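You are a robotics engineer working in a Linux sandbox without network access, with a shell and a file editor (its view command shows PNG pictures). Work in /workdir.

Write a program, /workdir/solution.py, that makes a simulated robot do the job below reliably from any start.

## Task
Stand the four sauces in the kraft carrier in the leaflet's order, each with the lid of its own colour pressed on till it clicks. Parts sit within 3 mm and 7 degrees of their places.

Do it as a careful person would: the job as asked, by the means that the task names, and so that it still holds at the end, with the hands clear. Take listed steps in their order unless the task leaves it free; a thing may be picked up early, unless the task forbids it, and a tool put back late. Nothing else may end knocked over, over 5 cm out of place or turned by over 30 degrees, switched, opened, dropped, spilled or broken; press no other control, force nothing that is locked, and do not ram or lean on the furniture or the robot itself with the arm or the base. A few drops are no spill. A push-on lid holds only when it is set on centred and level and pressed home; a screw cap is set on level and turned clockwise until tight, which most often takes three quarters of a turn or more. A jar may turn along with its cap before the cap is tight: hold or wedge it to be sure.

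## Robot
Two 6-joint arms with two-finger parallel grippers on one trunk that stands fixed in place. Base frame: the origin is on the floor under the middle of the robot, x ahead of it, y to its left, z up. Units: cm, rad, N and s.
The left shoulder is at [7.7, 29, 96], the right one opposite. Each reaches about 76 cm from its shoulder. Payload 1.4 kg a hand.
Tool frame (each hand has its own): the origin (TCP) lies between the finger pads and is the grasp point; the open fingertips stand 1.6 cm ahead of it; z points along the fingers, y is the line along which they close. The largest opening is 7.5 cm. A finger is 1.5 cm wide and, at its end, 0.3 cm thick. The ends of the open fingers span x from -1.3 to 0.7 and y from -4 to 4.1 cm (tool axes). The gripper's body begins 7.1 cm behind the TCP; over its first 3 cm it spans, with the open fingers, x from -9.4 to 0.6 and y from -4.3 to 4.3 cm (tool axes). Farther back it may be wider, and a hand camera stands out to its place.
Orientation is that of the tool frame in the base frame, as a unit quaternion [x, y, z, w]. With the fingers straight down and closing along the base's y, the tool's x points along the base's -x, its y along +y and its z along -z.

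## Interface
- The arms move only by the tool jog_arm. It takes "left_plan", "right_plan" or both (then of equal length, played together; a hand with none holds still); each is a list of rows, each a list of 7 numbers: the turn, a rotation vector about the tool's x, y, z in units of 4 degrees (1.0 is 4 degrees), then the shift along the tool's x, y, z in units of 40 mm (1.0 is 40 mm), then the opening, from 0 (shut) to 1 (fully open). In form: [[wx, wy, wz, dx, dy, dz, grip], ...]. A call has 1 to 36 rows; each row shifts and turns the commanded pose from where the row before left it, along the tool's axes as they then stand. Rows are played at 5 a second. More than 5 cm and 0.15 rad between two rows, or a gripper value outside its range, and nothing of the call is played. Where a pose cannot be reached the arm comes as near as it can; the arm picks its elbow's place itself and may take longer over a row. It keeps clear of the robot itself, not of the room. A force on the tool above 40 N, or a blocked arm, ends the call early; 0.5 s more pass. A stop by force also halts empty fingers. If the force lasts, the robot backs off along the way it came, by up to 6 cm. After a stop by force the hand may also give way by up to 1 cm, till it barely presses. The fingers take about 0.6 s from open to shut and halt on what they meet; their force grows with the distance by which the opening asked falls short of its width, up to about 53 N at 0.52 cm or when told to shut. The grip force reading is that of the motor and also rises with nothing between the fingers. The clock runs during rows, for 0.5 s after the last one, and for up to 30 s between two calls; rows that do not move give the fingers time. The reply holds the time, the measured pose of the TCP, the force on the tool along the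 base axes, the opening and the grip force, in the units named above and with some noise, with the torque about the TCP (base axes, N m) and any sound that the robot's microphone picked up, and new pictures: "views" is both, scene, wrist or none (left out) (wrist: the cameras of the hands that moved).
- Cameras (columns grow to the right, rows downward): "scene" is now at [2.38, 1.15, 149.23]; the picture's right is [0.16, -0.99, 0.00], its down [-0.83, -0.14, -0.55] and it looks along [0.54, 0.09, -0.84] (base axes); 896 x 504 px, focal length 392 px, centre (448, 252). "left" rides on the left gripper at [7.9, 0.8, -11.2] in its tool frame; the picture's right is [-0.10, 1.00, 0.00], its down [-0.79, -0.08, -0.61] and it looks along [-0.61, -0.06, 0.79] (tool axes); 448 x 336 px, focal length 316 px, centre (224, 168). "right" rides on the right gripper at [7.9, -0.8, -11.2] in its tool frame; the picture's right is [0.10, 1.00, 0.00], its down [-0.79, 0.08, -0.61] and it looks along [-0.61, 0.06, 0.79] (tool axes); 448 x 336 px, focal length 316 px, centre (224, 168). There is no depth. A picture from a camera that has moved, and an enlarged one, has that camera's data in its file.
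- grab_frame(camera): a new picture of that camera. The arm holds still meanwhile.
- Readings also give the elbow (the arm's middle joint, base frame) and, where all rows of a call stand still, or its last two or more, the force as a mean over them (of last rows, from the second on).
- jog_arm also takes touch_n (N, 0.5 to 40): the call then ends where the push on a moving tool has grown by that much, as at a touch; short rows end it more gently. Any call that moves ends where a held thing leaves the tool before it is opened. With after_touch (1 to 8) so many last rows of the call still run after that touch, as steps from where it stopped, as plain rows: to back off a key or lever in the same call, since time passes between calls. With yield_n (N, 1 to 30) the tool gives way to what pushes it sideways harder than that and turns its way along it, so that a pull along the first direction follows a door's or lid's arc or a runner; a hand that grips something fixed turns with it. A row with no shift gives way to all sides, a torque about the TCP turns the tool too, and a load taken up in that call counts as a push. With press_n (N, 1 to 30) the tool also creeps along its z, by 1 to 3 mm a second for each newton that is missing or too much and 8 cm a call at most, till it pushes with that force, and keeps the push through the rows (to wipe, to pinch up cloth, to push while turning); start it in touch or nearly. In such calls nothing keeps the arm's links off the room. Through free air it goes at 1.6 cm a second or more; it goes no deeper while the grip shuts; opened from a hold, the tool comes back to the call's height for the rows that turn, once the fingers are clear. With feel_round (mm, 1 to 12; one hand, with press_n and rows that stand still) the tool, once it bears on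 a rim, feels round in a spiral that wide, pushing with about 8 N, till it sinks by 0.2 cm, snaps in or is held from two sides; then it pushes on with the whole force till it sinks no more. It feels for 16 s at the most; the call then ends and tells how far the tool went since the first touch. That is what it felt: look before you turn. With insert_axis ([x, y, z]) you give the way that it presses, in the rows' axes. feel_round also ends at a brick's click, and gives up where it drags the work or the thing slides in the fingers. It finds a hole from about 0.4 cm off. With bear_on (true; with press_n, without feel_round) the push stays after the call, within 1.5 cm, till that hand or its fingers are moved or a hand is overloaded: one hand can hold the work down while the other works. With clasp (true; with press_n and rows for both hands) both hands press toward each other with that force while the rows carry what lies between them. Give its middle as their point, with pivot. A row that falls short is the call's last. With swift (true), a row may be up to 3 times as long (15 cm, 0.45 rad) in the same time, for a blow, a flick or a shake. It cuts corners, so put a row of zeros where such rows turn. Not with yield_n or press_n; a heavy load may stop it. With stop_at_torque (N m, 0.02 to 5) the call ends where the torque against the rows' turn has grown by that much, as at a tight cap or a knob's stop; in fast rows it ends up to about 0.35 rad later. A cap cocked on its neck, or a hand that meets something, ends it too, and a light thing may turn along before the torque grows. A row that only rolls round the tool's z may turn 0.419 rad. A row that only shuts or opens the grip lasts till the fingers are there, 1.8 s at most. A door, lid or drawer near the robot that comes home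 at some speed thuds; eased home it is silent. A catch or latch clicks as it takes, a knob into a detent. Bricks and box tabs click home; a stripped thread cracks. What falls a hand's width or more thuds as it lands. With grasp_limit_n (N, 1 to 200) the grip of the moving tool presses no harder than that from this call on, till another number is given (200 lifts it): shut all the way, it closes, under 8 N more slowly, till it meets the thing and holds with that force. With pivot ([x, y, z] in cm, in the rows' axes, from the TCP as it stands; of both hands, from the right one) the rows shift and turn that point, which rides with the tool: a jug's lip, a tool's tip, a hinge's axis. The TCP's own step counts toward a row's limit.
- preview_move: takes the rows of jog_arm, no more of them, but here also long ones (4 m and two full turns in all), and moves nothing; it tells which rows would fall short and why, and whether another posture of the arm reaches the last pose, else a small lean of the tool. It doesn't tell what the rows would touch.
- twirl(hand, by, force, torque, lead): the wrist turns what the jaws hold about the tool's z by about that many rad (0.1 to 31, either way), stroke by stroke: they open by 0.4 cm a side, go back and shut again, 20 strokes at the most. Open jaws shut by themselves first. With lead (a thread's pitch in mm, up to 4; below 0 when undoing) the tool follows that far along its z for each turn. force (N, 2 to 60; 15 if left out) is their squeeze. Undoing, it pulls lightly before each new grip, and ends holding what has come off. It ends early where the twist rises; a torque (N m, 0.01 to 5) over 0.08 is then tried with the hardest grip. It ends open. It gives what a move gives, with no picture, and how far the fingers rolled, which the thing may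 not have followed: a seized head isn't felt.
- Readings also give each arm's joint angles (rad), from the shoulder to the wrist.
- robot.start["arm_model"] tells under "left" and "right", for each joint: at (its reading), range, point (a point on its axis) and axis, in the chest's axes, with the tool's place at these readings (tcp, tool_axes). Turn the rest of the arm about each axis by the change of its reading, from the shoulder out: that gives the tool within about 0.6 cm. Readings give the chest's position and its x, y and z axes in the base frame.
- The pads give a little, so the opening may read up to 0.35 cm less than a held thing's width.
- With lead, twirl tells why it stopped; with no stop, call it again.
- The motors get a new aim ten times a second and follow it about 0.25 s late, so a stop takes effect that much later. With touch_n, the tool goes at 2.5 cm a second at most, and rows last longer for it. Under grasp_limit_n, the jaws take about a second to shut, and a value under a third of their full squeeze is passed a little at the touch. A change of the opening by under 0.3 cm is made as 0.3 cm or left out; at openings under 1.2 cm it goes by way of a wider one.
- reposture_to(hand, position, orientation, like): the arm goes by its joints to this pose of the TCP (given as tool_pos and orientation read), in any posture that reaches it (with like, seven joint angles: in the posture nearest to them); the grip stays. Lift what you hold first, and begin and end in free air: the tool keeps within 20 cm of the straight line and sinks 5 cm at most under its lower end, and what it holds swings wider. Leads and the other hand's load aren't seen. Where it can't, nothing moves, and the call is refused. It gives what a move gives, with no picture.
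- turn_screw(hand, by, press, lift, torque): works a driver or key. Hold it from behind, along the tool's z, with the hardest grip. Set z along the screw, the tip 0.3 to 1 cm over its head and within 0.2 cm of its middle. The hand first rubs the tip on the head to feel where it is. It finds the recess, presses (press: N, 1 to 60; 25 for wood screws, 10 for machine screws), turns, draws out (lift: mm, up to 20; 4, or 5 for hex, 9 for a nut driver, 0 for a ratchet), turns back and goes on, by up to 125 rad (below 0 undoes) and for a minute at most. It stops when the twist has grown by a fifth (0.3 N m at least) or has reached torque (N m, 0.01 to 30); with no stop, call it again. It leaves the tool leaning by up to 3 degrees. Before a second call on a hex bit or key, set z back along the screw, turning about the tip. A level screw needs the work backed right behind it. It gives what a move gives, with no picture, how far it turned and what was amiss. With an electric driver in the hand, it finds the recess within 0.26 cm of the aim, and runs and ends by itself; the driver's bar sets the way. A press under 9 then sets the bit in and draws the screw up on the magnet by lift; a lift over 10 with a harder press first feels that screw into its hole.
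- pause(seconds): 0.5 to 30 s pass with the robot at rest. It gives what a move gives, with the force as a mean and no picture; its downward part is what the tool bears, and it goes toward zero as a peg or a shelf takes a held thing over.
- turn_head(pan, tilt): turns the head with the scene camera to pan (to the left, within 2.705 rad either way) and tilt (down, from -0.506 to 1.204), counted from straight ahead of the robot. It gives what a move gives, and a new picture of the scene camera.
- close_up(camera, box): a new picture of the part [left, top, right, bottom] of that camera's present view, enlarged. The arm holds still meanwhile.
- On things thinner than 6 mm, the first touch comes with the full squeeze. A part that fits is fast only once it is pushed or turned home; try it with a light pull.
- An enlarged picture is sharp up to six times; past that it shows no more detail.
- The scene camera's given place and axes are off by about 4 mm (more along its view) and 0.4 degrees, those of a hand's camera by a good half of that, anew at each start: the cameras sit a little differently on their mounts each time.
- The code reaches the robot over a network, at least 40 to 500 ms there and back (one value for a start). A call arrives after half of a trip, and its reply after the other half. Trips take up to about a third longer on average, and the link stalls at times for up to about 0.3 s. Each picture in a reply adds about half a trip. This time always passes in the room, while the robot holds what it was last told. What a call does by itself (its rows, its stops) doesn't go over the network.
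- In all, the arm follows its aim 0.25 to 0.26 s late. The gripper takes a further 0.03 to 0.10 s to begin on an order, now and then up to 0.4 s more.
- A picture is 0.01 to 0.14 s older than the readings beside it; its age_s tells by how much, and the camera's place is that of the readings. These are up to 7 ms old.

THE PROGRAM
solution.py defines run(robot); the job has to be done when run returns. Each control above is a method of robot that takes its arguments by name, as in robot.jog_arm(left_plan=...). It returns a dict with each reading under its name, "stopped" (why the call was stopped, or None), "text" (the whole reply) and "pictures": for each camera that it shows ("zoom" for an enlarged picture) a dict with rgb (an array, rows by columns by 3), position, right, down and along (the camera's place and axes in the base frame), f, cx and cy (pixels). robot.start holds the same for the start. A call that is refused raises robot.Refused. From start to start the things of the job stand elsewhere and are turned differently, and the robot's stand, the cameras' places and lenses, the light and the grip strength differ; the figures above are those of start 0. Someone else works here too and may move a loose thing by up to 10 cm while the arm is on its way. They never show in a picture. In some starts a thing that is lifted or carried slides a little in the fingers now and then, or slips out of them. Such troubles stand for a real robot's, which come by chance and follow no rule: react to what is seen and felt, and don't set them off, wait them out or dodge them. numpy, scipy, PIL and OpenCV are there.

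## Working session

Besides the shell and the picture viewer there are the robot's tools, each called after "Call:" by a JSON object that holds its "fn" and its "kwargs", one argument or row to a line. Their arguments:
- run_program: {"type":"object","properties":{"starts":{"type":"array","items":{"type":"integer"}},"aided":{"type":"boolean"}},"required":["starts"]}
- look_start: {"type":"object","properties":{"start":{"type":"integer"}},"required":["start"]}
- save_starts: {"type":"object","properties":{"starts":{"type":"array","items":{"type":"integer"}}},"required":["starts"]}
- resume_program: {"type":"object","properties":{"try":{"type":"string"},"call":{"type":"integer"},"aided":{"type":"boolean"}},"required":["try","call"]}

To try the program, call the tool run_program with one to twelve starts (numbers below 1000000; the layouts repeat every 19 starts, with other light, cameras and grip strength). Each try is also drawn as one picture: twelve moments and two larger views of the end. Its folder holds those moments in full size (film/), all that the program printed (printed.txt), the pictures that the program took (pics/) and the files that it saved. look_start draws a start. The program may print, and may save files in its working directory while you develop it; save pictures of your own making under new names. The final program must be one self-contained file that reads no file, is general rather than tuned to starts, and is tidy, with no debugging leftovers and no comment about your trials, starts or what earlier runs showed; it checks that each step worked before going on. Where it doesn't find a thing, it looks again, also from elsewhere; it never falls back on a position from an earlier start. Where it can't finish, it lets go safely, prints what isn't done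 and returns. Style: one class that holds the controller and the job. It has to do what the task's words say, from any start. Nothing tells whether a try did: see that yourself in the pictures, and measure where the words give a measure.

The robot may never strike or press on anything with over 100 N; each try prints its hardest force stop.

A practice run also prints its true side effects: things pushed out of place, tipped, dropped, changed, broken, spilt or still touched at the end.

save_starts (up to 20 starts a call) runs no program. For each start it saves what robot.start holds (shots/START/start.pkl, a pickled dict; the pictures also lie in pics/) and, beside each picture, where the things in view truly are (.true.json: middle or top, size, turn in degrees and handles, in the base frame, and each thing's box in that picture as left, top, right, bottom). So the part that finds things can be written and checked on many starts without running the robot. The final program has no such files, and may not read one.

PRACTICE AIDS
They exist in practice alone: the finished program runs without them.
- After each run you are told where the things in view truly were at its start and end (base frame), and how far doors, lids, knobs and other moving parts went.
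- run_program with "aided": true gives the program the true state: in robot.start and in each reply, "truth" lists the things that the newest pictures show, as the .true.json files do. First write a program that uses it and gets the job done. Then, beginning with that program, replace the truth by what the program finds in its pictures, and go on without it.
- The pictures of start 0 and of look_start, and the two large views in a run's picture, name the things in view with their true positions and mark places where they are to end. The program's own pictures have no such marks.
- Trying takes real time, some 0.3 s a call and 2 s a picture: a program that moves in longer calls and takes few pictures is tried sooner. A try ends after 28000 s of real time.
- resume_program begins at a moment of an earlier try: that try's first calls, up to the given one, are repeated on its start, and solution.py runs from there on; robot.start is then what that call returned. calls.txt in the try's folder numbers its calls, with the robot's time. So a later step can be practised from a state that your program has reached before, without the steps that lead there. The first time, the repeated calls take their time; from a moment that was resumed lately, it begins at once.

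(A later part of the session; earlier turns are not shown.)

Call:
{"fn": "run_program", "kwargs": {
  "starts": [112,113,114,115,116,117,118,119,120,121,122,123]
}}

```text
start 112: the program ran to its end; ended at 466 s after 248 calls; force stops 0; side effects: none; picture: runs/024_start112/film.png
truly, at the start (base frame, cm): kraft cup carrier middle [52.3, -7.2, 77.0], turned 153.0 degrees; red chilli sauce portion middle [47.7, 8.1, 78.1], turned -156.0 degrees; yellow mustard sauce portion middle [40.5, 9.9, 78.1], turned -93.0 degrees; green herb sauce portion middle [49.0, 17.4, 78.1], turned -93.0 degrees; black soy sauce portion middle [41.0, 17.9, 78.1], turned -93.0 degrees; red sauce lid middle [55.5, -37.7, 76.9], turned -84.0 degrees; yellow sauce lid middle [48.4, -46.5, 76.9], turned -84.0 degrees; green sauce lid middle [56.3, -45.6, 76.9], turned -84.0 degrees; black sauce lid middle [47.5, -38.5, 76.9], turned -84.0 degrees; grey lid tray middle [51.9, -42.1, 76.4], turned -84.0 degrees; white cup tray middle [44.7, 13.7, 76.4], turned -93.0 degrees; sixth folded box blank right back flap middle [55.4, 66.1, 77.2], turned to -0.3 degrees (shut 0.0, open 90.0); seventh folded box blank right back flap middle [55.6, 68.3, 77.6], turned to -0.1 degrees (shut 0.0, open 90.0)
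truly, at the end (base frame, cm): kraft cup carrier middle [40.7, -7.2, 77.0], turned -148.0 degrees; red chilli sauce portion middle [48.6, -2.3, 78.0], turned -163.0 degrees; green herb sauce portion middle [38.0, -8.9, 78.0], turned -84.0 degrees; black soy sauce portion middle [32.8, -12.1, 78.0], turned 166.0 degrees; red sauce lid middle [48.6, -2.3, 79.4], turned -43.0 degrees; yellow sauce lid middle [43.3, -5.6, 79.4], turned -33.0 degrees; green sauce lid middle [38.0, -8.9, 79.4], turned -35.0 degrees; black sauce lid middle [32.8, -12.1, 79.4], turned -43.0 degrees; scalloped lunch box right front flap middle [32.2, -73.7, 89.9], turned to 82.6 degrees (shut 0.0, open 90.0); scalloped lunch box front wall middle [41.3, -70.2, 91.3], turned to 71.9 degrees (shut 0.0, open 90.0); grey lid tray middle [52.0, -41.9, 76.4], turned -85.0 degrees; scalloped lunch box right wall middle [31.4, -77.9, 84.5], turned to 69.4 degrees (shut 0.0, open 90.0); scalloped lunch box middle [41.5, -75.3, 82.0], turned -178.0 degrees; white cup tray middle [44.7, 13.7, 76.4], turned -93.0 degrees; sixth folded box blank right back flap middle [55.4, 66.1, 77.2], turned to -0.3 degrees (shut 0.0, open 90.0)
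truly, parts that move: sixth folded box blank right back flap turns from 0 (shut) to 90 (open) degrees: -0.3 at the start, -0.3 to -0.3 on the way, -0.3 at the end; seventh folded box blank right back flap turns from 0 (shut) to 90 (open) degrees: -0.1 at the start, -0.1 to -0.1 on the way, -0.1 at the end; scalloped lunch box front wall turns from 0 (shut) to 90 (open) degrees: 71.9 at the start, 71.9 to 71.9 on the way, 71.9 at the end; scalloped lunch box right front flap turns from 0 (shut) to 90 (open) degrees: 82.6 at the start, 82.6 to 82.6 on the way, 82.6 at the end; scalloped lunch box right wall turns from 0 (shut) to 90 (open) degrees: 69.4 at the start, 69.4 to 69.4 on the way, 69.4 at the end; box blank right back flap turns from 0 (shut) to 90 (open) degrees: 0 at the start, 0 to 0 on the way, 0 at the end; order box back wall turns from 0 (shut) to 90 (open) degrees: 90.7 at the start, 90.7 to 90.7 on the way, 90.7 at the end
All four sauces stand closed in order.

start 113: the program ran to its end; ended at 442 s after 270 calls; force stops 0; side effects: none; picture: runs/024_start113/film.png
truly, at the start (base frame, cm): kraft cup carrier middle [47.4, 3.0, 77.0], turned -179.0 degrees; red chilli sauce portion middle [41.5, 22.1, 78.1], turned -83.0 degrees; yellow mustard sauce portion middle [34.9, 22.5, 78.1], turned -82.0 degrees; green herb sauce portion middle [41.8, 31.5, 78.1], turned -82.0 degrees; black soy sauce portion middle [33.8, 30.4, 78.1], turned -82.0 degrees; red sauce lid middle [48.4, -22.3, 76.9], turned -82.0 degrees; yellow sauce lid middle [41.6, -31.3, 76.9], turned -82.0 degrees; green sauce lid middle [49.5, -30.2, 76.9], turned -82.0 degrees; black sauce lid middle [40.5, -23.4, 76.9], turned -82.0 degrees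; white cup tray middle [38.3, 27.0, 76.4], turned -82.0 degrees; grey lid tray middle [45.0, -26.8, 76.4], turned -82.0 degrees
truly, at the end (base frame, cm): kraft cup carrier middle [41.7, 4.3, 77.0], turned 151.0 degrees; green herb sauce portion middle [44.4, 2.7, 78.0], turned -112.0 degrees; black soy sauce portion middle [49.8, -0.3, 78.0], turned -92.0 degrees; red sauce lid middle [33.6, 8.8, 79.4], turned -84.0 degrees; yellow sauce lid middle [39.0, 5.7, 79.4], turned -78.0 degrees; green sauce lid middle [44.4, 2.7, 79.4], turned -72.0 degrees; black sauce lid middle [49.8, -0.3, 79.4], turned -92.0 degrees; scalloped lunch box right front flap middle [27.2, -58.7, 89.9], turned to 82.6 degrees (shut 0.0, open 90.0); scalloped lunch box front wall middle [36.3, -55.2, 91.3], turned to 71.9 degrees (shut 0.0, open 90.0); scalloped lunch box right wall middle [26.5, -62.9, 84.5], turned to 69.4 degrees (shut 0.0, open 90.0); white cup tray middle [38.3, 27.0, 76.4], turned -82.0 degrees; scalloped lunch box left wall middle [46.8, -62.1, 84.5], turned to 69.0 degrees (shut 0.0, open 90.0); grey lid tray middle [45.4, -26.3, 76.4], turned -83.0 degrees; scalloped lunch box left back flap middle [46.2, -69.1, 79.4], turned to 77.5 degrees (shut 0.0, open 90.0); rubber stamp middle [60.5, -49.5, 79.9], turned -82.0 degrees
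truly, parts that move: scalloped lunch box right front flap turns from 0 (shut) to 90 (open) degrees: 82.6 at the start, 82.6 to 82.6 on the way, 82.6 at the end; scalloped lunch box front wall turns from 0 (shut) to 90 (open) degrees: 71.9 at the start, 71.9 to 71.9 on the way, 71.9 at the end; scalloped lunch box right wall turns from 0 (shut) to 90 (open) degrees: 69.4 at the start, 69.4 to 69.4 on the way, 69.4 at the end; scalloped lunch box left front flap turns from 0 (shut) to 90 (open) degrees: 82.5 at the start, 82.5 to 82.5 on the way, 82.5 at the end; scalloped lunch box left wall turns from 0 (shut) to 90 (open) degrees: 69 at the start, 69 to 69 on the way, 69 at the end; box blank right back flap turns from 0 (shut) to 90 (open) degrees: 0 at the start, 0 to 0 on the way, 0 at the end; order box back wall turns from 0 (shut) to 90 (open) degrees: 90.7 at the start, 90.7 to 90.7 on the way, 90.7 at the end; scalloped lunch box left back flap turns from 0 (shut) to 90 (open) degrees: 77.5 at the start, 77.5 to 77.5 on the way, 77.5 at the end
Trouble: the green cup is not where it was
Trouble: the fingers do not get round the thing
All four sauces stand closed in order.

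start 114: the program ran to its end; ended at 516 s after 291 calls; force stops 0; side effects: none; picture: runs/024_start114/film.png
truly, at the start (base frame, cm): kraft cup carrier middle [57.5, -0.3, 77.0], turned -93.0 degrees; red chilli sauce portion middle [53.5, 24.5, 78.1], turned -90.0 degrees; yellow mustard sauce portion middle [45.5, 24.5, 78.1], turned -90.0 degrees; green herb sauce portion middle [53.5, 32.5, 78.1], turned -90.0 degrees; black soy sauce portion middle [45.5, 32.5, 78.1], turned -90.0 degrees; red sauce lid middle [60.2, -23.0, 76.9], turned -101.0 degrees; yellow sauce lid middle [50.8, -29.4, 76.9], turned -101.0 degrees; green sauce lid middle [58.6, -30.9, 76.9], turned -101.0 degrees; black sauce lid middle [52.3, -21.5, 76.9], turned -101.0 degrees; scalloped lunch box right front flap middle [37.2, -58.7, 89.9], turned to 82.6 degrees (shut 0.0, open 90.0); scalloped lunch box front wall middle [46.3, -55.2, 91.3], turned to 71.9 degrees (shut 0.0, open 90.0); scalloped lunch box right wall middle [36.5, -62.9, 84.5], turned to 69.4 degrees (shut 0.0, open 90.0); scalloped lunch box left front flap middle [55.6, -58.0, 90.0], turned to 82.5 degrees (shut 0.0, open 90.0); white cup tray middle [49.5, 28.5, 76.4], turned -90.0 degrees; scalloped lunch box left wall middle [56.8, -62.1, 84.5], turned to 69.0 degrees (shut 0.0, open 90.0); scalloped lunch box back wall middle [46.9, -70.4, 77.0], turned to 57.3 degrees (shut 0.0, open 90.0)
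truly, at the end (base frame, cm): kraft cup carrier middle [44.3, 6.7, 77.0], turned -46.0 degrees; red chilli sauce portion middle [37.8, 13.4, 78.0], turned -110.0 degrees; yellow mustard sauce portion middle [42.1, 8.9, 78.0], turned -111.0 degrees; green herb sauce portion middle [46.5, 4.4, 78.0], turned -125.0 degrees; black soy sauce portion middle [50.8, -0.1, 78.0], turned -125.0 degrees; red sauce lid middle [37.8, 13.4, 79.4], turned -46.0 degrees; yellow sauce lid middle [42.1, 8.9, 79.4], turned -11.0 degrees; green sauce lid middle [46.5, 4.4, 79.4], turned -107.0 degrees; black sauce lid middle [50.8, -0.1, 79.4], turned -124.0 degrees; scalloped lunch box right front flap middle [37.2, -58.7, 89.9], turned to 82.6 degrees (shut 0.0, open 90.0); scalloped lunch box front wall middle [46.3, -55.2, 91.3], turned to 71.9 degrees (shut 0.0, open 90.0); scalloped lunch box right wall middle [36.5, -62.9, 84.5], turned to 69.4 degrees (shut 0.0, open 90.0); scalloped lunch box left front flap middle [55.6, -58.0, 90.0], turned to 82.5 degrees (shut 0.0, open 90.0); white cup tray middle [49.5, 28.5, 76.4], turned -90.0 degrees; scalloped lunch box left wall middle [56.8, -62.1, 84.5], turned to 69.0 degrees (shut 0.0, open 90.0); grey lid tray middle [56.0, -27.5, 76.4], turned -102.0 degrees
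truly, parts that move: scalloped lunch box right front flap turns from 0 (shut) to 90 (open) degrees: 82.6 at the start, 82.6 to 82.6 on the way, 82.6 at the end; scalloped lunch box front wall turns from 0 (shut) to 90 (open) degrees: 71.9 at the start, 71.9 to 71.9 on the way, 71.9 at the end; scalloped lunch box right wall turns from 0 (shut) to 90 (open) degrees: 69.4 at the start, 69.4 to 69.4 on the way, 69.4 at the end; scalloped lunch box left front flap turns from 0 (shut) to 90 (open) degrees: 82.5 at the start, 82.5 to 82.5 on the way, 82.5 at the end; scalloped lunch box left wall turns from 0 (shut) to 90 (open) degrees: 69 at the start, 69 to 69 on the way, 69 at the end; scalloped lunch box back wall turns from 0 (shut) to 90 (open) degrees: 57.3 at the start, 57.3 to 57.3 on the way, 57.3 at the end; box blank right back flap turns from 0 (shut) to 90 (open) degrees: 0 at the start, 0 to 0 on the way, 0 at the end; scalloped lunch box left back flap turns from 0 (shut) to 90 (open) degrees: 77.5 at the start, 77.5 to 77.5 on the way, 77.5 at the end
Trouble: the carrier is not where it was
All four sauces stand closed in order.

start 115: the program ran to its end; ended at 498 s after 250 calls; force stops 0; side effects: none; picture: runs/024_start115/film.png
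truly, at the start (base frame, cm): kraft cup carrier middle [47.6, -1.0, 77.0], turned 29.0 degrees; red chilli sauce portion middle [45.1, 15.0, 78.1], turned -178.0 degrees; yellow mustard sauce portion middle [34.6, 17.9, 78.1], turned -90.0 degrees; green herb sauce portion middle [41.4, 22.0, 78.1], turned 132.0 degrees; black soy sauce portion middle [34.6, 25.9, 78.1], turned -90.0 degrees; red sauce lid middle [47.7, -26.8, 76.9], turned -91.0 degrees; yellow sauce lid middle [39.5, -34.7, 76.9], turned -91.0 degrees; green sauce lid middle [47.5, -34.8, 76.9], turned -91.0 degrees; black sauce lid middle [39.7, -26.7, 76.9], turned -91.0 degrees; white cup tray middle [38.6, 21.9, 76.4], turned -90.0 degrees; grey lid tray middle [43.6, -30.7, 76.4], turned -91.0 degrees
truly, at the end (base frame, cm): kraft cup carrier middle [40.7, -3.0, 77.0], turned 29.0 degrees; red chilli sauce portion middle [48.8, 1.5, 78.0], turned 177.0 degrees; yellow mustard sauce portion middle [43.5, -1.4, 78.0], turned -62.0 degrees; green herb sauce portion middle [38.0, -4.4, 78.0], turned 143.0 degrees; black soy sauce portion middle [32.5, -7.4, 78.0], turned 166.0 degrees; red sauce lid middle [48.8, 1.5, 79.4], turned -65.0 degrees; yellow sauce lid middle [43.5, -1.4, 79.4], turned -50.0 degrees; green sauce lid middle [38.0, -4.4, 79.4], turned -50.0 degrees; black sauce lid middle [32.5, -7.4, 79.4], turned -63.0 degrees; scalloped lunch box front wall middle [36.3, -60.2, 91.3], turned to 71.9 degrees (shut 0.0, open 90.0); scalloped lunch box right front flap middle [27.2, -63.7, 89.9], turned to 82.6 degrees (shut 0.0, open 90.0); scalloped lunch box right wall middle [26.5, -67.9, 84.5], turned to 69.4 degrees (shut 0.0, open 90.0); scalloped lunch box left front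 flap middle [45.6, -62.9, 90.0], turned to 82.5 degrees (shut 0.0, open 90.0); grey lid tray middle [43.7, -30.5, 76.4], turned -92.0 degrees; white cup tray middle [38.6, 21.8, 76.4], turned -90.0 degrees; scalloped lunch box left wall middle [46.8, -67.1, 84.5], turned to 69.0 degrees (shut 0.0, open 90.0)
truly, parts that move: scalloped lunch box front wall turns from 0 (shut) to 90 (open) degrees: 71.9 at the start, 71.9 to 71.9 on the way, 71.9 at the end; scalloped lunch box right front flap turns from 0 (shut) to 90 (open) degrees: 82.6 at the start, 82.6 to 82.6 on the way, 82.6 at the end; scalloped lunch box right wall turns from 0 (shut) to 90 (open) degrees: 69.4 at the start, 69.4 to 69.4 on the way, 69.4 at the end; scalloped lunch box left front flap turns from 0 (shut) to 90 (open) degrees: 82.5 at the start, 82.5 to 82.5 on the way, 82.5 at the end; scalloped lunch box left wall turns from 0 (shut) to 90 (open) degrees: 69 at the start, 69 to 69 on the way, 69 at the end
All four sauces stand closed in order.

start 116: the program ran to its end; ended at 438 s after 250 calls; force stops 0; side effects: none; picture: runs/024_start116/film.png
truly, at the start (base frame, cm): kraft cup carrier middle [44.8, 3.2, 77.0], turned -3.0 degrees; red chilli sauce portion middle [41.3, 24.2, 78.1], turned -85.0 degrees; yellow mustard sauce portion middle [33.4, 23.4, 78.1], turned -85.0 degrees; green herb sauce portion middle [40.6, 32.1, 78.1], turned -85.0 degrees; black soy sauce portion middle [32.6, 31.4, 78.1], turned -85.0 degrees; red sauce lid middle [48.9, -23.5, 76.9], turned -94.0 degrees; yellow sauce lid middle [40.4, -30.9, 76.9], turned -94.0 degrees; green sauce lid middle [48.3, -31.5, 76.9], turned -94.0 degrees; black sauce lid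 middle [41.0, -22.9, 76.9], turned -94.0 degrees; white cup tray middle [37.0, 27.8, 76.4], turned -85.0 degrees; grey lid tray middle [44.7, -27.2, 76.4], turned -94.0 degrees; scalloped lunch box front wall middle [36.3, -55.2, 91.3], turned to 71.9 degrees (shut 0.0, open 90.0)
truly, at the end (base frame, cm): kraft cup carrier middle [40.3, 4.7, 77.0], turned -33.0 degrees; yellow mustard sauce portion middle [37.7, 6.4, 78.0], turned -111.0 degrees; green herb sauce portion middle [42.9, 3.1, 78.0], turned -126.0 degrees; black soy sauce portion middle [48.2, -0.3, 78.0], turned -93.0 degrees; red sauce lid middle [32.4, 9.8, 79.4], turned -1.0 degrees; yellow sauce lid middle [37.7, 6.4, 79.4], turned -90.0 degrees; green sauce lid middle [42.9, 3.1, 79.4], turned -97.0 degrees; black sauce lid middle [48.2, -0.3, 79.4], turned -100.0 degrees; scalloped lunch box right front flap middle [27.2, -58.7, 89.9], turned to 82.6 degrees (shut 0.0, open 90.0); scalloped lunch box front wall middle [36.3, -55.2, 91.3], turned to 71.9 degrees (shut 0.0, open 90.0); scalloped lunch box right wall middle [26.5, -62.9, 84.5], turned to 69.4 degrees (shut 0.0, open 90.0); scalloped lunch box left front flap middle [45.6, -57.9, 90.0], turned to 82.5 degrees (shut 0.0, open 90.0); white cup tray middle [37.0, 27.8, 76.4], turned -85.0 degrees; scalloped lunch box left wall middle [46.8, -62.1, 84.5], turned to 69.0 degrees (shut 0.0, open 90.0); grey lid tray middle [45.2, -26.1, 76.4], turned -94.0 degrees; scalloped lunch box left back flap middle [46.2, -69.1, 79.4], turned to 77.5 degrees (shut 0.0, open 90.0)
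truly, parts that move: scalloped lunch box front wall turns from 0 (shut) to 90 (open) degrees: 71.9 at the start, 71.9 to 71.9 on the way, 71.9 at the end; scalloped lunch box right front flap turns from 0 (shut) to 90 (open) degrees: 82.6 at the start, 82.6 to 82.6 on the way, 82.6 at the end; scalloped lunch box right wall turns from 0 (shut) to 90 (open) degrees: 69.4 at the start, 69.4 to 69.4 on the way, 69.4 at the end; scalloped lunch box left front flap turns from 0 (shut) to 90 (open) degrees: 82.5 at the start, 82.5 to 82.5 on the way, 82.5 at the end; scalloped lunch box left wall turns from 0 (shut) to 90 (open) degrees: 69 at the start, 69 to 69 on the way, 69 at the end; scalloped lunch box left back flap turns from 0 (shut) to 90 (open) degrees: 77.5 at the start, 77.5 to 77.5 on the way, 77.5 at the end
Trouble: the red cup is not where it was
All four sauces stand closed in order.

start 117: the program ran to its end; ended at 385 s after 244 calls; force stops 0; side effects: none; picture: runs/024_start117/film.png
truly, at the start (base frame, cm): kraft cup carrier middle [40.1, -10.4, 77.0], turned 1.0 degrees; red chilli sauce portion middle [43.4, 8.5, 78.1], turned -80.0 degrees; yellow mustard sauce portion middle [35.5, 7.2, 78.1], turned -80.0 degrees; green herb sauce portion middle [41.1, 14.7, 78.1], turned 88.0 degrees; black soy sauce portion middle [34.1, 15.0, 78.1], turned -80.0 degrees; red sauce lid middle [50.4, -39.2, 76.9], turned -108.0 degrees; yellow sauce lid middle [40.3, -44.3, 76.9], turned -108.0 degrees; green sauce lid middle [47.9, -46.8, 76.9], turned -108.0 degrees; black sauce lid middle [42.8, -36.7, 76.9], turned -108.0 degrees; white cup tray middle [38.8, 11.8, 76.4], turned -80.0 degrees; grey lid tray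 middle [45.4, -41.8, 76.4], turned -108.0 degrees
truly, at the end (base frame, cm): kraft cup carrier middle [40.3, -7.7, 77.0], turned 30.0 degrees; red chilli sauce portion middle [48.3, -3.0, 78.0], turned -90.0 degrees; green herb sauce portion middle [37.6, -9.3, 78.0], turned 98.0 degrees; black soy sauce portion middle [32.2, -12.4, 78.0], turned -173.0 degrees; red sauce lid middle [48.3, -3.0, 79.4], turned -66.0 degrees; yellow sauce lid middle [42.9, -6.2, 79.4], turned -56.0 degrees; green sauce lid middle [37.6, -9.3, 79.4], turned -56.0 degrees; black sauce lid middle [32.2, -12.4, 79.4], turned -68.0 degrees; scalloped lunch box front wall middle [36.3, -70.2, 91.3], turned to 71.9 degrees (shut 0.0, open 90.0); grey lid tray middle [45.9, -40.9, 76.4], turned -109.0 degrees; scalloped lunch box right front flap middle [27.2, -73.7, 89.9], turned to 82.6 degrees (shut 0.0, open 90.0); scalloped lunch box middle [36.5, -75.3, 82.0], turned -178.0 degrees; white cup tray middle [38.8, 11.8, 76.4], turned -80.0 degrees
truly, parts that move: seventh folded box blank right back flap turns from 0 (shut) to 90 (open) degrees: -0.1 at the start, -0.1 to -0.1 on the way, -0.1 at the end; scalloped lunch box front wall turns from 0 (shut) to 90 (open) degrees: 71.9 at the start, 71.9 to 71.9 on the way, 71.9 at the end; scalloped lunch box right front flap turns from 0 (shut) to 90 (open) degrees: 82.6 at the start, 82.6 to 82.6 on the way, 82.6 at the end; box blank right back flap turns from 0 (shut) to 90 (open) degrees: 0 at the start, 0 to 0 on the way, 0 at the end
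All four sauces stand closed in order.

start 118: the program ran to its end; ended at 416 s after 260 calls; force stops 0; side effects: none; picture: runs/024_start118/film.png
truly, at the start (base frame, cm): kraft cup carrier middle [43.9, 4.8, 77.0], turned -151.0 degrees; red chilli sauce portion middle [37.1, 30.5, 78.1], turned -86.0 degrees; yellow mustard sauce portion middle [29.2, 30.0, 78.1], turned -86.0 degrees; green herb sauce portion middle [36.6, 38.5, 78.1], turned -86.0 degrees; black soy sauce portion middle [28.6, 38.0, 78.1], turned -86.0 degrees; red sauce lid middle [46.1, -17.7, 76.9], turned -87.0 degrees; yellow sauce lid middle [38.6, -26.2, 76.9], turned -87.0 degrees; green sauce lid middle [46.6, -25.7, 76.9], turned -87.0 degrees; black sauce lid middle [38.1, -18.2, 76.9], turned -87.0 degrees; grey lid tray middle [42.4, -22.0, 76.4], turned -87.0 degrees; white cup tray middle [32.9, 34.2, 76.4], turned -86.0 degrees; scalloped lunch box right front flap middle [22.2, -53.7, 89.9], turned to 82.6 degrees (shut 0.0, open 90.0); rubber stamp middle [55.5, -44.5, 79.9], turned -82.0 degrees
truly, at the end (base frame, cm): kraft cup carrier middle [39.5, -1.4, 77.0], turned -152.0 degrees; red chilli sauce portion middle [47.7, 3.1, 78.0], turned -69.0 degrees; yellow mustard sauce portion middle [42.2, 0.0, 78.0], turned -67.0 degrees; green herb sauce portion middle [36.7, -2.9, 78.0], turned -105.0 degrees; black soy sauce portion middle [31.3, -5.8, 78.0], turned -134.0 degrees; red sauce lid middle [47.7, 3.1, 79.4], turned -63.0 degrees; yellow sauce lid middle [42.2, 0.0, 79.4], turned -52.0 degrees; green sauce lid middle [36.7, -2.9, 79.4], turned -50.0 degrees; black sauce lid middle [31.3, -5.8, 79.4], turned -61.0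 degrees; scalloped lunch box front wall middle [31.3, -50.2, 91.3], turned to 71.9 degrees (shut 0.0, open 90.0); scalloped lunch box right front flap middle [22.2, -53.7, 89.9], turned to 82.6 degrees (shut 0.0, open 90.0); scalloped lunch box right wall middle [21.5, -57.9, 84.5], turned to 69.4 degrees (shut 0.0, open 90.0); scalloped lunch box middle [31.5, -55.3, 82.0], turned -178.0 degrees; white cup tray middle [32.9, 34.2, 76.4], turned -86.0 degrees; scalloped lunch box left wall middle [41.8, -57.1, 84.5], turned to 69.0 degrees (shut 0.0, open 90.0); scalloped lunch box back wall middle [31.9, -65.4, 77.0], turned to 57.3 degrees (shut 0.0, open 90.0)
truly, parts that move: scalloped lunch box right front flap turns from 0 (shut) to 90 (open) degrees: 82.6 at the start, 82.6 to 82.6 on the way, 82.6 at the end; scalloped lunch box right wall turns from 0 (shut) to 90 (open) degrees: 69.4 at the start, 69.4 to 69.4 on the way, 69.4 at the end; scalloped lunch box back wall turns from 0 (shut) to 90 (open) degrees: 57.3 at the start, 57.3 to 57.3 on the way, 57.3 at the end; scalloped lunch box front wall turns from 0 (shut) to 90 (open) degrees: 71.9 at the start, 71.9 to 71.9 on the way, 71.9 at the end; scalloped lunch box left wall turns from 0 (shut) to 90 (open) degrees: 69 at the start, 69 to 69 on the way, 69 at the end
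Trouble: the red cup is not where it was
All four sauces stand closed in order.

start 119: the program ran to its end; ended at 461 s after 254 calls; force stops 0; side effects: none; picture: runs/024_start119/film.png
truly, at the start (base frame, cm): kraft cup carrier middle [55.9, -5.2, 77.0], turned -49.0 degrees; red chilli sauce portion middle [47.6, 15.8, 78.1], turned -131.0 degrees; yellow mustard sauce portion middle [37.7, 19.8, 78.1], turned -96.0 degrees; green herb sauce portion middle [46.5, 26.9, 78.1], turned -96.0 degrees; black soy sauce portion middle [38.5, 27.7, 78.1], turned -96.0 degrees; red sauce lid middle [53.4, -25.3, 76.9], turned -94.0 degrees; yellow sauce lid middle [44.8, -32.7, 76.9], turned -94.0 degrees; green sauce lid middle [52.8, -33.3, 76.9], turned -94.0 degrees; black sauce lid middle [45.4, -24.7, 76.9], turned -94.0 degrees; scalloped lunch box right front flap middle [32.2, -63.7, 89.9], turned to 82.6 degrees (shut 0.0, open 90.0); scalloped lunch box front wall middle [41.3, -60.2, 91.3], turned to 71.9 degrees (shut 0.0, open 90.0); scalloped lunch box right wall middle [31.5, -67.9, 84.5], turned to 69.4 degrees (shut 0.0, open 90.0); white cup tray middle [42.1, 23.3, 76.4], turned -96.0 degrees; scalloped lunch box left front flap middle [50.6, -62.9, 90.0], turned to 82.5 degrees (shut 0.0, open 90.0); scalloped lunch box left wall middle [51.8, -67.1, 84.5], turned to 69.0 degrees (shut 0.0, open 90.0); grey lid tray middle [49.1, -29.0, 76.4], turned -94.0 degrees
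truly, at the end (base frame, cm): kraft cup carrier middle [41.1, 4.2, 77.0], turned -33.0 degrees; green herb sauce portion middle [43.7, 2.5, 78.0], turned -122.0 degrees; black soy sauce portion middle [48.9, -0.8, 78.0], turned -125.0 degrees; red sauce lid middle [33.3, 9.3, 79.4], turned 2.0 degrees; yellow sauce lid middle [38.5, 5.8, 79.4], turned -85.0 degrees; green sauce lid middle [43.7, 2.5, 79.4], turned -91.0 degrees; black sauce lid middle [48.9, -0.8, 79.4], turned -98.0 degrees; scalloped lunch box right front flap middle [32.2, -63.7, 89.9], turned to 82.6 degrees (shut 0.0, open 90.0); scalloped lunch box front wall middle [41.3, -60.2, 91.3], turned to 71.9 degrees (shut 0.0, open 90.0); scalloped lunch box right wall middle [31.5, -67.9, 84.5], turned to 69.4 degrees (shut 0.0, open 90.0); scalloped lunch box left front flap middle [50.6, -62.9, 90.0], turned to 82.5 degrees (shut 0.0, open 90.0); white cup tray middle [42.1, 23.3, 76.4], turned -96.0 degrees; grey lid tray middle [49.5, -30.1, 76.4], turned -96.0 degrees; scalloped lunch box left wall middle [51.8, -67.1, 84.5], turned to 69.0 degrees (shut 0.0, open 90.0)
truly, parts that move: scalloped lunch box right front flap turns from 0 (shut) to 90 (open) degrees: 82.6 at the start, 82.6 to 82.6 on the way, 82.6 at the end; scalloped lunch box front wall turns from 0 (shut) to 90 (open) degrees: 71.9 at the start, 71.9 to 71.9 on the way, 71.9 at the end; scalloped lunch box right wall turns from 0 (shut) to 90 (open) degrees: 69.4 at the start, 69.4 to 69.4 on the way, 69.4 at the end; scalloped lunch box left front flap turns from 0 (shut) to 90 (open) degrees: 82.5 at the start, 82.5 to 82.5 on the way, 82.5 at the end; scalloped lunch box left wall turns from 0 (shut) to 90 (open) degrees: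 69 at the start, 69 to 69 on the way, 69 at the end
All four sauces stand closed in order.

start 120: the program ran to its end; ended at 450 s after 273 calls; force stops 0; side effects: none; picture: runs/024_start120/film.png
truly, at the start (base frame, cm): kraft cup carrier middle [46.6, -6.6, 77.0], turned 161.0 degrees; red chilli sauce portion middle [48.8, 14.0, 78.1], turned -90.0 degrees; yellow mustard sauce portion middle [40.8, 14.0, 78.1], turned -90.0 degrees; green herb sauce portion middle [51.3, 23.9, 78.1], turned 102.0 degrees; black soy sauce portion middle [40.8, 22.0, 78.1], turned -90.0 degrees; red sauce lid middle [55.3, -31.9, 76.9], turned -99.0 degrees; yellow sauce lid middle [46.2, -38.6, 76.9], turned -99.0 degrees; green sauce lid middle [54.1, -39.8, 76.9], turned -99.0 degrees; black sauce lid middle [47.4, -30.7, 76.9], turned -99.0 degrees; scalloped lunch box right front flap middle [32.2, -68.7, 89.9], turned to 82.6 degrees (shut 0.0, open 90.0); scalloped lunch box front wall middle [41.3, -65.2, 91.3], turned to 71.9 degrees (shut 0.0, open 90.0); scalloped lunch box right wall middle [31.5, -72.9, 84.5], turned to 69.4 degrees (shut 0.0, open 90.0); scalloped lunch box left front flap middle [50.6, -67.9, 90.0], turned to 82.5 degrees (shut 0.0, open 90.0); white cup tray middle [44.8, 18.0, 76.4], turned -90.0 degrees; grey lid tray middle [50.7, -35.3, 76.4], turned -99.0 degrees; scalloped lunch box left wall middle [51.8, -72.1, 84.5], turned to 69.0 degrees (shut 0.0, open 90.0)
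truly, at the end (base frame, cm): kraft cup carrier middle [40.7, -6.9, 77.0], turned -140.0 degrees; red chilli sauce portion middle [47.8, -0.8, 78.0], turned -109.0 degrees; yellow mustard sauce portion middle [43.0, -4.9, 78.0], turned -68.0 degrees; green herb sauce portion middle [38.2, -8.9, 78.0], turned 0.0 degrees; black soy sauce portion middle [33.5, -12.8, 78.0], turned 178.0 degrees; red sauce lid middle [47.8, -0.8, 79.4], turned -60.0 degrees; yellow sauce lid middle [43.0, -4.9, 79.4], turned -50.0 degrees; green sauce lid middle [38.2, -8.9, 79.4], turned -50.0 degrees; black sauce lid middle [33.5, -12.8, 79.4], turned -64.0 degrees; scalloped lunch box right front flap middle [32.2, -68.7, 89.9], turned to 82.6 degrees (shut 0.0, open 90.0); scalloped lunch box front wall middle [41.3, -65.2, 91.3], turned to 71.9 degrees (shut 0.0, open 90.0); scalloped lunch box right wall middle [31.5, -72.9, 84.5], turned to 69.4 degrees (shut 0.0, open 90.0); grey lid tray middle [51.0, -35.8, 76.4], turned -99.0 degrees; scalloped lunch box middle [41.5, -70.3, 82.0], turned -178.0 degrees; white cup tray middle [44.8, 18.0, 76.4], turned -90.0 degrees; scalloped lunch box left wall middle [51.8, -72.1, 84.5], turned to 69.0 degrees (shut 0.0, open 90.0)
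truly, parts that move: scalloped lunch box right front flap turns from 0 (shut) to 90 (open) degrees: 82.6 at the start, 82.6 to 82.6 on the way, 82.6 at the end; scalloped lunch box front wall turns from 0 (shut) to 90 (open) degrees: 71.9 at the start, 71.9 to 71.9 on the way, 71.9 at the end; scalloped lunch box right wall turns from 0 (shut) to 90 (open) degrees: 69.4 at the start, 69.4 to 69.4 on the way, 69.4 at the end; scalloped lunch box left front flap turns from 0 (shut) to 90 (open) degrees: 82.5 at the start, 82.5 to 82.5 on the way, 82.5 at the end; scalloped lunch box left wall turns from 0 (shut) to 90 (open) degrees: 69 at the start, 69 to 69 on the way, 69 at the end; box blank right back flap turns from 0 (shut) to 90 (open) degrees: 0 at the start, 0 to 0 on the way, 0 at the end
Trouble: the yellow cup is not where it was
All four sauces stand closed in order.

start 121: the program ran to its end; ended at 505 s after 258 calls; force stops 0; side effects: none; picture: runs/024_start121/film.png
truly, at the start (base frame, cm): kraft cup carrier middle [55.3, -2.3, 77.0], turned -16.0 degrees; red chilli sauce portion middle [47.2, 19.2, 78.1], turned -105.0 degrees; yellow mustard sauce portion middle [40.8, 19.0, 78.1], turned -90.0 degrees; green herb sauce portion middle [51.5, 28.9, 78.1], turned 83.0 degrees; black soy sauce portion middle [40.8, 27.0, 78.1], turned -90.0 degrees; yellow sauce lid middle [45.2, -35.5, 76.9], turned -95.0 degrees; green sauce lid middle [53.2, -36.1, 76.9], turned -95.0 degrees; black sauce lid middle [45.9, -27.5, 76.9], turned -95.0 degrees; grey lid tray middle [49.5, -31.8, 76.4], turned -95.0 degrees; white cup tray middle [44.8, 23.0, 76.4], turned -90.0 degrees
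truly, at the end (base frame, cm): kraft cup carrier middle [39.6, 4.3, 77.0], turned -46.0 degrees; yellow mustard sauce portion middle [37.5, 6.5, 78.0], turned -109.0 degrees; green herb sauce portion middle [41.7, 2.0, 78.0], turned 46.0 degrees; black soy sauce portion middle [46.0, -2.4, 78.0], turned -124.0 degrees; red sauce lid middle [33.1, 10.9, 79.4], turned -11.0 degrees; yellow sauce lid middle [37.5, 6.5, 79.4], turned -96.0 degrees; green sauce lid middle [41.7, 2.0, 79.4], turned -104.0 degrees; black sauce lid middle [46.0, -2.4, 79.4], turned -110.0 degrees; scalloped lunch box right front flap middle [32.2, -63.7, 89.9], turned to 82.6 degrees (shut 0.0, open 90.0); scalloped lunch box front wall middle [41.3, -60.2, 91.3], turned to 71.9 degrees (shut 0.0, open 90.0); scalloped lunch box right wall middle [31.5, -67.9, 84.5], turned to 69.4 degrees (shut 0.0, open 90.0); scalloped lunch box left front flap middle [50.6, -62.9, 90.0], turned to 82.5 degrees (shut 0.0, open 90.0); grey lid tray middle [49.7, -31.9, 76.4], turned -97.0 degrees; white cup tray middle [44.8, 23.0, 76.4], turned -90.0 degrees; scalloped lunch box left wall middle [51.8, -67.1, 84.5], turned to 69.0 degrees (shut 0.0, open 90.0)
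truly, parts that move: scalloped lunch box right front flap turns from 0 (shut) to 90 (open) degrees: 82.6 at the start, 82.6 to 82.6 on the way, 82.6 at the end; scalloped lunch box front wall turns from 0 (shut) to 90 (open) degrees: 71.9 at the start, 71.9 to 71.9 on the way, 71.9 at the end; scalloped lunch box right wall turns from 0 (shut) to 90 (open) degrees: 69.4 at the start, 69.4 to 69.4 on the way, 69.4 at the end; scalloped lunch box left front flap turns from 0 (shut) to 90 (open) degrees: 82.5 at the start, 82.5 to 82.5 on the way, 82.5 at the end; scalloped lunch box left wall turns from 0 (shut) to 90 (open) degrees: 69 at the start, 69 to 69 on the way, 69 at the end; box blank right back flap turns from 0 (shut) to 90 (open) degrees: 0 at the start, 0 to 0 on the way, 0 at the end; order box back wall turns from 0 (shut) to 90 (open) degrees: 90.7 at the start, 90.7 to 90.7 on the way, 90.7 at the end
All four sauces stand closed in order.

start 122: the program ran to its end; ended at 375 s after 224 calls; force stops 0; side effects: none; picture: runs/024_start122/film.png
truly, at the start (base frame, cm): kraft cup carrier middle [41.8, 1.2, 77.0], turned -167.0 degrees; red chilli sauce portion middle [40.5, 22.7, 78.1], turned 17.0 degrees; yellow mustard sauce portion middle [30.4, 21.7, 78.1], turned -94.0 degrees; green herb sauce portion middle [38.8, 29.2, 78.1], turned -94.0 degrees; black soy sauce portion middle [30.9, 29.7, 78.1], turned -94.0 degrees; red sauce lid middle [45.0, -23.2, 76.9], turned -100.0 degrees; yellow sauce lid middle [35.8, -29.7, 76.9], turned -100.0 degrees; green sauce lid middle [43.6, -31.1, 76.9], turned -100.0 degrees; black sauce lid middle [37.2, -21.8, 76.9], turned -100.0 degrees; white cup tray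 middle [34.6, 25.5, 76.4], turned -94.0 degrees; grey lid tray middle [40.4, -26.4, 76.4], turned -100.0 degrees
truly, at the end (base frame, cm): kraft cup carrier middle [41.9, 1.2, 77.0], turned -168.0 degrees; red chilli sauce portion middle [51.0, 3.1, 78.0], turned 11.0 degrees; yellow mustard sauce portion middle [45.0, 1.9, 78.0], turned -99.0 degrees; green herb sauce portion middle [38.9, 0.5, 78.0], turned -107.0 degrees; black soy sauce portion middle [32.9, -0.7, 78.0], turned -111.0 degrees; red sauce lid middle [51.0, 3.1, 79.4], turned -68.0 degrees; yellow sauce lid middle [45.0, 1.9, 79.4], turned -59.0 degrees; green sauce lid middle [38.9, 0.5, 79.4], turned -53.0 degrees; black sauce lid middle [32.9, -0.7, 79.4], turned -65.0 degrees; scalloped lunch box front wall middle [31.3, -55.2, 91.3], turned to 71.9 degrees (shut 0.0, open 90.0); scalloped lunch box right front flap middle [22.2, -58.7, 89.9], turned to 82.6 degrees (shut 0.0, open 90.0); scalloped lunch box right wall middle [21.5, -62.9, 84.5], turned to 69.4 degrees (shut 0.0, open 90.0); scalloped lunch box left wall middle [41.8, -62.1, 84.5], turned to 69.0 degrees (shut 0.0, open 90.0); white cup tray middle [34.6, 25.5, 76.4], turned -94.0 degrees; grey lid tray middle [40.7, -25.7, 76.4], turned -99.0 degrees; scalloped lunch box back wall middle [31.9, -70.4, 77.0], turned to 57.3 degrees (shut 0.0, open 90.0)
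truly, parts that move: scalloped lunch box front wall turns from 0 (shut) to 90 (open) degrees: 71.9 at the start, 71.9 to 71.9 on the way, 71.9 at the end; scalloped lunch box right front flap turns from 0 (shut) to 90 (open) degrees: 82.6 at the start, 82.6 to 82.6 on the way, 82.6 at the end; scalloped lunch box right wall turns from 0 (shut) to 90 (open) degrees: 69.4 at the start, 69.4 to 69.4 on the way, 69.4 at the end; scalloped lunch box back wall turns from 0 (shut) to 90 (open) degrees: 57.3 at the start, 57.3 to 57.3 on the way, 57.3 at the end; scalloped lunch box left wall turns from 0 (shut) to 90 (open) degrees: 69 at the start, 69 to 69 on the way, 69 at the end
All four sauces stand closed in order.

start 123: the program ran to its end; ended at 447 s after 252 calls; force stops 0; side effects: none; picture: runs/024_start123/film.png
truly, at the start (base frame, cm): kraft cup carrier middle [35.9, -9.0, 77.0], turned -17.0 degrees; red chilli sauce portion middle [37.3, 13.1, 78.1], turned -99.0 degrees; yellow mustard sauce portion middle [29.4, 14.4, 78.1], turned -99.0 degrees; green herb sauce portion middle [38.6, 21.0, 78.1], turned -99.0 degrees; black soy sauce portion middle [30.7, 22.3, 78.1], turned -99.0 degrees; red sauce lid middle [44.0, -32.6, 76.9], turned -93.0 degrees; yellow sauce lid middle [35.7, -40.2, 76.9], turned -93.0 degrees; green sauce lid middle [43.7, -40.6, 76.9], turned -93.0 degrees; black sauce lid middle [36.0, -32.2, 76.9], turned -93.0 degrees; grey lid tray middle [39.9, -36.4, 76.4], turned -93.0 degrees; white cup tray middle [34.0, 17.7, 76.4], turned -99.0 degrees
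truly, at the end (base frame, cm): kraft cup carrier middle [40.4, -5.4, 77.0], turned 27.0 degrees; red chilli sauce portion middle [48.7, -1.2, 78.0], turned -103.0 degrees; yellow mustard sauce portion middle [43.2, -4.1, 78.0], turned -129.0 degrees; green herb sauce portion middle [37.7, -6.9, 78.0], turned -84.0 degrees; black soy sauce portion middle [32.1, -9.7, 78.0], turned -90.0 degrees; red sauce lid middle [48.7, -1.2, 79.4], turned -58.0 degrees; yellow sauce lid middle [43.2, -4.1, 79.4], turned -42.0 degrees; green sauce lid middle [37.7, -6.9, 79.4], turned -46.0 degrees; black sauce lid middle [32.1, -9.7, 79.4], turned -55.0 degrees; scalloped lunch box front wall middle [31.3, -65.2, 91.3], turned to 71.9 degrees (shut 0.0, open 90.0); scalloped lunch box right front flap middle [22.2, -68.7, 89.9], turned to 82.6 degrees (shut 0.0, open 90.0); grey lid tray middle [40.0, -36.3, 76.4], turned -93.0 degrees; scalloped lunch box right wall middle [21.5, -72.9, 84.5], turned to 69.4 degrees (shut 0.0, open 90.0); white cup tray middle [34.0, 17.7, 76.4], turned -99.0 degrees; rubber stamp middle [55.5, -59.5, 79.9], turned -82.0 degrees
truly, parts that move: scalloped lunch box front wall turns from 0 (shut) to 90 (open) degrees: 71.9 at the start, 71.9 to 71.9 on the way, 71.9 at the end; scalloped lunch box right front flap turns from 0 (shut) to 90 (open) degrees: 82.6 at the start, 82.6 to 82.6 on the way, 82.6 at the end; box blank right back flap turns from 0 (shut) to 90 (open) degrees: 0 at the start, 0 to 0 on the way, 0 at the end; sixth folded box blank right back flap turns from 0 (shut) to 90 (open) degrees: -0.3 at the start, -0.3 to -0.3 on the way, -0.3 at the end; fourth folded box blank left back flap turns from 0 (shut) to 90 (open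) degrees: 0.5 at the start, 0.5 to 0.5 on the way, 0.5 at the end; seventh folded box blank right back flap turns from 0 (shut) to 90 (open) degrees: -0.1 at the start, -0.1 to -0.1 on the way, -0.1 at the end; order box back wall turns from 0 (shut) to 90 (open) degrees: 90.7 at the start, 90.7 to 90.7 on the way, 90.7 at the end; scalloped lunch box right wall turns from 0 (shut) to 90 (open) degrees: 69.4 at the start, 69.4 to 69.4 on the way, 69.4 at the end
Trouble: the green lid is not where it was
All four sauces stand closed in order.
```

```bash
cd /workdir && cmp solution.py dev/final_v024.py && python3 - <<'EOF'
import numpy as np
E={112:((40.7,-7.2,-148),[(48.6,-2.3),(43.3,-5.6),(38.0,-8.9),(32.8,-12.1)]),
113:((41.7,4.3,151),[(33.6,8.8),(39.0,5.7),(44.4,2.7),(49.8,-0.3)]),
114:((44.3,6.7,-46),[(37.8,13.4),(42.1,8.9),(46.5,4.4),(50.8,-0.1)]),
115:((40.7,-3.0,29),[(48.8,1.5),(43.5,-1.4),(38.0,-4.4),(32.5,-7.4)]),
116:((40.3,4.7,-33),[(32.4,9.8),(37.7,6.4),(42.9,3.1),(48.2,-0.3)]),
117:((40.3,-7.7,30),[(48.3,-3.0),(42.9,-6.2),(37.6,-9.3),(32.2,-12.4)]),
118:((39.5,-1.4,-152),[(47.7,3.1),(42.2,0.0),(36.7,-2.9),(31.3,-5.8)]),
119:((41.1,4.2,-33),[(33.3,9.3),(38.5,5.8),(43.7,2.5),(48.9,-0.8)]),
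120:((40.7,-6.9,-140),[(47.8,-0.8),(43.0,-4.9),(38.2,-8.9),(33.5,-12.8)]),
121:((39.6,4.3,-46),[(33.1,10.9),(37.5,6.5),(41.7,2.0),(46.0,-2.4)]),
122:((41.9,1.2,-168),[(51.0,3.1),(45.0,1.9),(38.9,0.5),(32.9,-0.7)]),
123:((40.4,-5.4,27),[(48.7,-1.2),(43.2,-4.1),(37.7,-6.9),(32.1,-9.7)])}
for s,((x,y,a),L) in E.items():
    u=np.array([np.cos(np.radians(a)),np.sin(np.radians(a))]); u*=-np.sign(u[1])
    print(s,np.round([10*np.linalg.norm(np.array(l)-(x,y)-p*u) for l,p in zip(L,(-9.3,-3.1,3.1,9.3))],1),'mm')
EOF
head -c 600 runs/024_start114/calls.txt; for d in runs/024_start*; do echo $d $(grep -ci -e snap -e click $d/calls.txt); done; ls runs/024_start114/pics | head -5; ls runs/024_start114/pics | wc -l
```

```text
112 [0.3 0.5 0.9 0.3] mm
113 [0.4 1.  1.  1. ] mm
114 [0.4 0.6 0.8 1.2] mm
115 [0.4 1.3 1.  1.3] mm
116 [1.1 0.1 0.9 1.2] mm
117 [0.7 1.  0.5 0.7] mm
118 [1.3 0.7 0.8 0.4] mm
119 [0.3 0.9 0.1 0.7] mm
120 [1.2 0.8 1.3 1.1] mm
121 [1.  0.6 0.9 0.6] mm
122 [0.3 0.9 0.6 1. ] mm
123 [0.3 1.1 1.1 0.8] mm
1 1.9 s jog_arm
2 3.9 s jog_arm
3 5.2 s turn_head
4 5.7 s close_up
5 6.5 s close_up
6 7.2 s close_up
7 7.8 s close_up
8 8.4 s close_up
9 17.2 s jog_arm
10 17.5 s grab_frame
11 20.2 s jog_arm
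12 20.5 s grab_frame
13 23.3 s jog_arm
14 28.3 s jog_arm
15 29.8 s turn_head
16 30.5 s close_up
17 31.2 s close_up
18 31.7 s close_up
19 32.4 s close_up
20 39.9 s jog_arm
21 40.2 s grab_frame
22 42.6 s jog_arm
23 42.9 s close_up
24 44.9 s jog_arm
25 47.0 s jog_arm
26 47.3 s close_up
27 49.9 s jog_arm
28 52.3 s jog_arm
29 56.3 s jog_arm
30 59.9 s jog_arm
31 61.5 s jog_arm
32 64.7 s jog_arm
33 66.5 s jog_armruns/024_start112 0
runs/024_start113 0
runs/024_start114 0
runs/024_start115 0
runs/024_start116 0
runs/024_start117 0
runs/024_start118 0
runs/024_start119 0
runs/024_start120 0
runs/024_start121 0
runs/024_start122 0
runs/024_start123 0
000_left.json
000_left.png
000_right.json
000_right.png
000_scene.json
254
```

View /workdir/runs/024_start114/film.png

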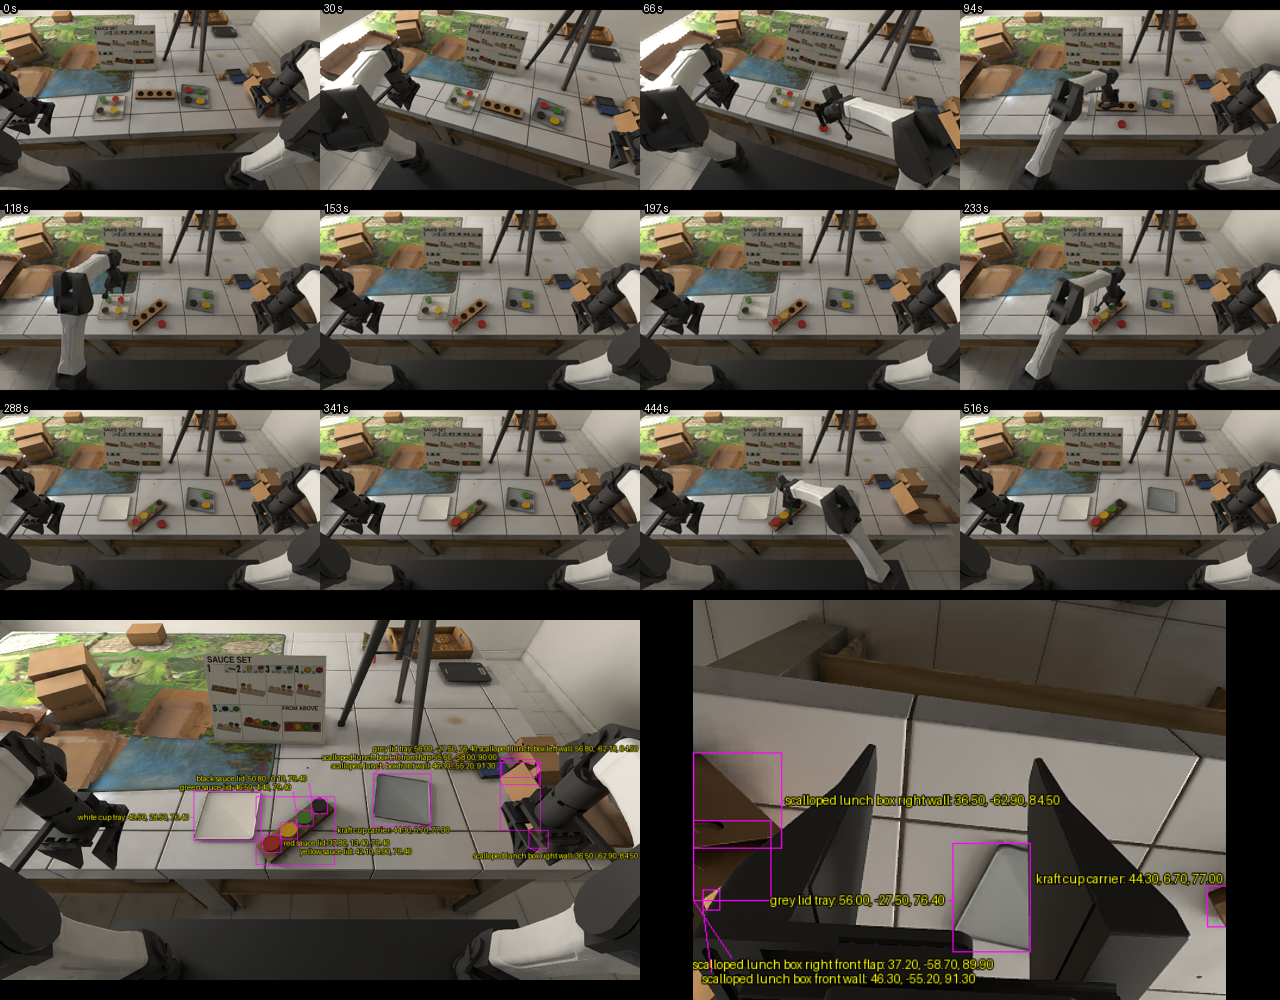

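```bash
cd /workdir && ls runs/024_start114/pics | grep png | head -24 | tr '\n' ' '; python3 - <<'EOF'
import cv2,glob,numpy as np
f=sorted(glob.glob('/workdir/runs/024_start114/pics/*.png'))[3:19]
ims=[]
for p in f:
    i=cv2.imread(p); s=min(448/i.shape[1],336/i.shape[0]); i=cv2.resize(i,None,fx=s,fy=s,interpolation=cv2.INTER_AREA)
    W=np.zeros((336,448,3),np.uint8); W[:i.shape[0],:i.shape[1]]=i[:336,:448]; cv2.putText(W,p.split('/')[-1],(4,16),0,.55,(255,0,255),2); ims.append(W)
cv2.imwrite('/workdir/pics/b.png',np.vstack([np.hstack(ims[k:k+4]) for k in range(0,16,4)]))
EOF
cat dev/replay.py
```

```text
000_left.png 000_right.png 000_scene.png 003_scene.png 004_zoom.png 005_zoom.png 006_zoom.png 007_zoom.png 008_zoom.png 011_left.png 013_left.png 017_scene.png 018_zoom.png 019_zoom.png 020_zoom.png 021_zoom.png 024_right.png 026_zoom.png 030_zoom.png 042_scene.png 043_zoom.png 044_zoom.png 045_zoom.png 046_zoom.png # replay hand pictures of a clean run (no log) through sight_carrier
from cases import *
import json, core
def pic(run,name):
    j=json.load(open(f'/workdir/runs/{run}/pics/{name}.json')); j['rgb']=cv2.imread(f'/workdir/runs/{run}/pics/{name}.png')[...,::-1].copy(); return j
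def mount(hand):
    s=1 if hand=='left' else -1
    R=Rotation.from_matrix(np.c_[[-0.10*s,1,0],[-0.79,-0.08*s,-0.61],[-0.61,-0.06*s,0.79]]).as_matrix()
    return Pose(np.array([7.9,0.8*s,-11.2]),R)
def inv(P): return relative(P,upright([0,0,0]))
class Fake(SauceJob):
    def __init__(s,hand): s.hand=hand; s.corr=upright([0,0,0]); s.contents={}; s.mount={hand:mount(hand)}; s.troubles=0
    def load(s,p,width):
        s.p=p; v=make_view(p); s.read=composed(Pose(v.origin,v.axes),inv(s.mount[s.hand])); s.w=width
    def tool(s,h): return composed(s.read,s.corr)
    def width(s,h): return s.w
    def call(s,c,**a): return {'pictures':{s.hand:s.p}}
    def take_bearings(s,h,seen,known):
        tool=s.tool(h); s.corr=composed(s.corr,relative(tool,composed(known,relative(seen,tool))))
        print('  bearings dp',seen.p-known.p,'dw',turn_vector(seen.R@known.R.T)/DEG,'total',s.corr.p,turn_vector(s.corr.R)/DEG)
_r=core.refine
def refine(view,outline,pose,expected,doubt,*a):
    f=_r(view,outline,pose,expected,doubt,*a); print('     fit %.2f %.2f'%(f.share,f.seen),f.pose.p-expected.p,turn_vector(f.pose.R@expected.R.T)/DEG); return f
if __name__=='__main__':
    core.refine=refine
    j=Fake('right'); j.carrier=upright([47.6,-7.03,78],-19*DEG); ims=[]
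    for n,first in (('012',True),('014',False),('021',False)):
        j.load(pic('018_start101',n+'_right'),7.49); print(n,'tool',j.read.p,j.read.R[:,2])
        try: j.sight_carrier('right',j.hand_view('right'),first)
        except RuntimeError as e: print(e)
        ims.append(draw(j.hand_view('right'),carrier_outline({}),j.carrier,n))
    sheet(ims,3)
```

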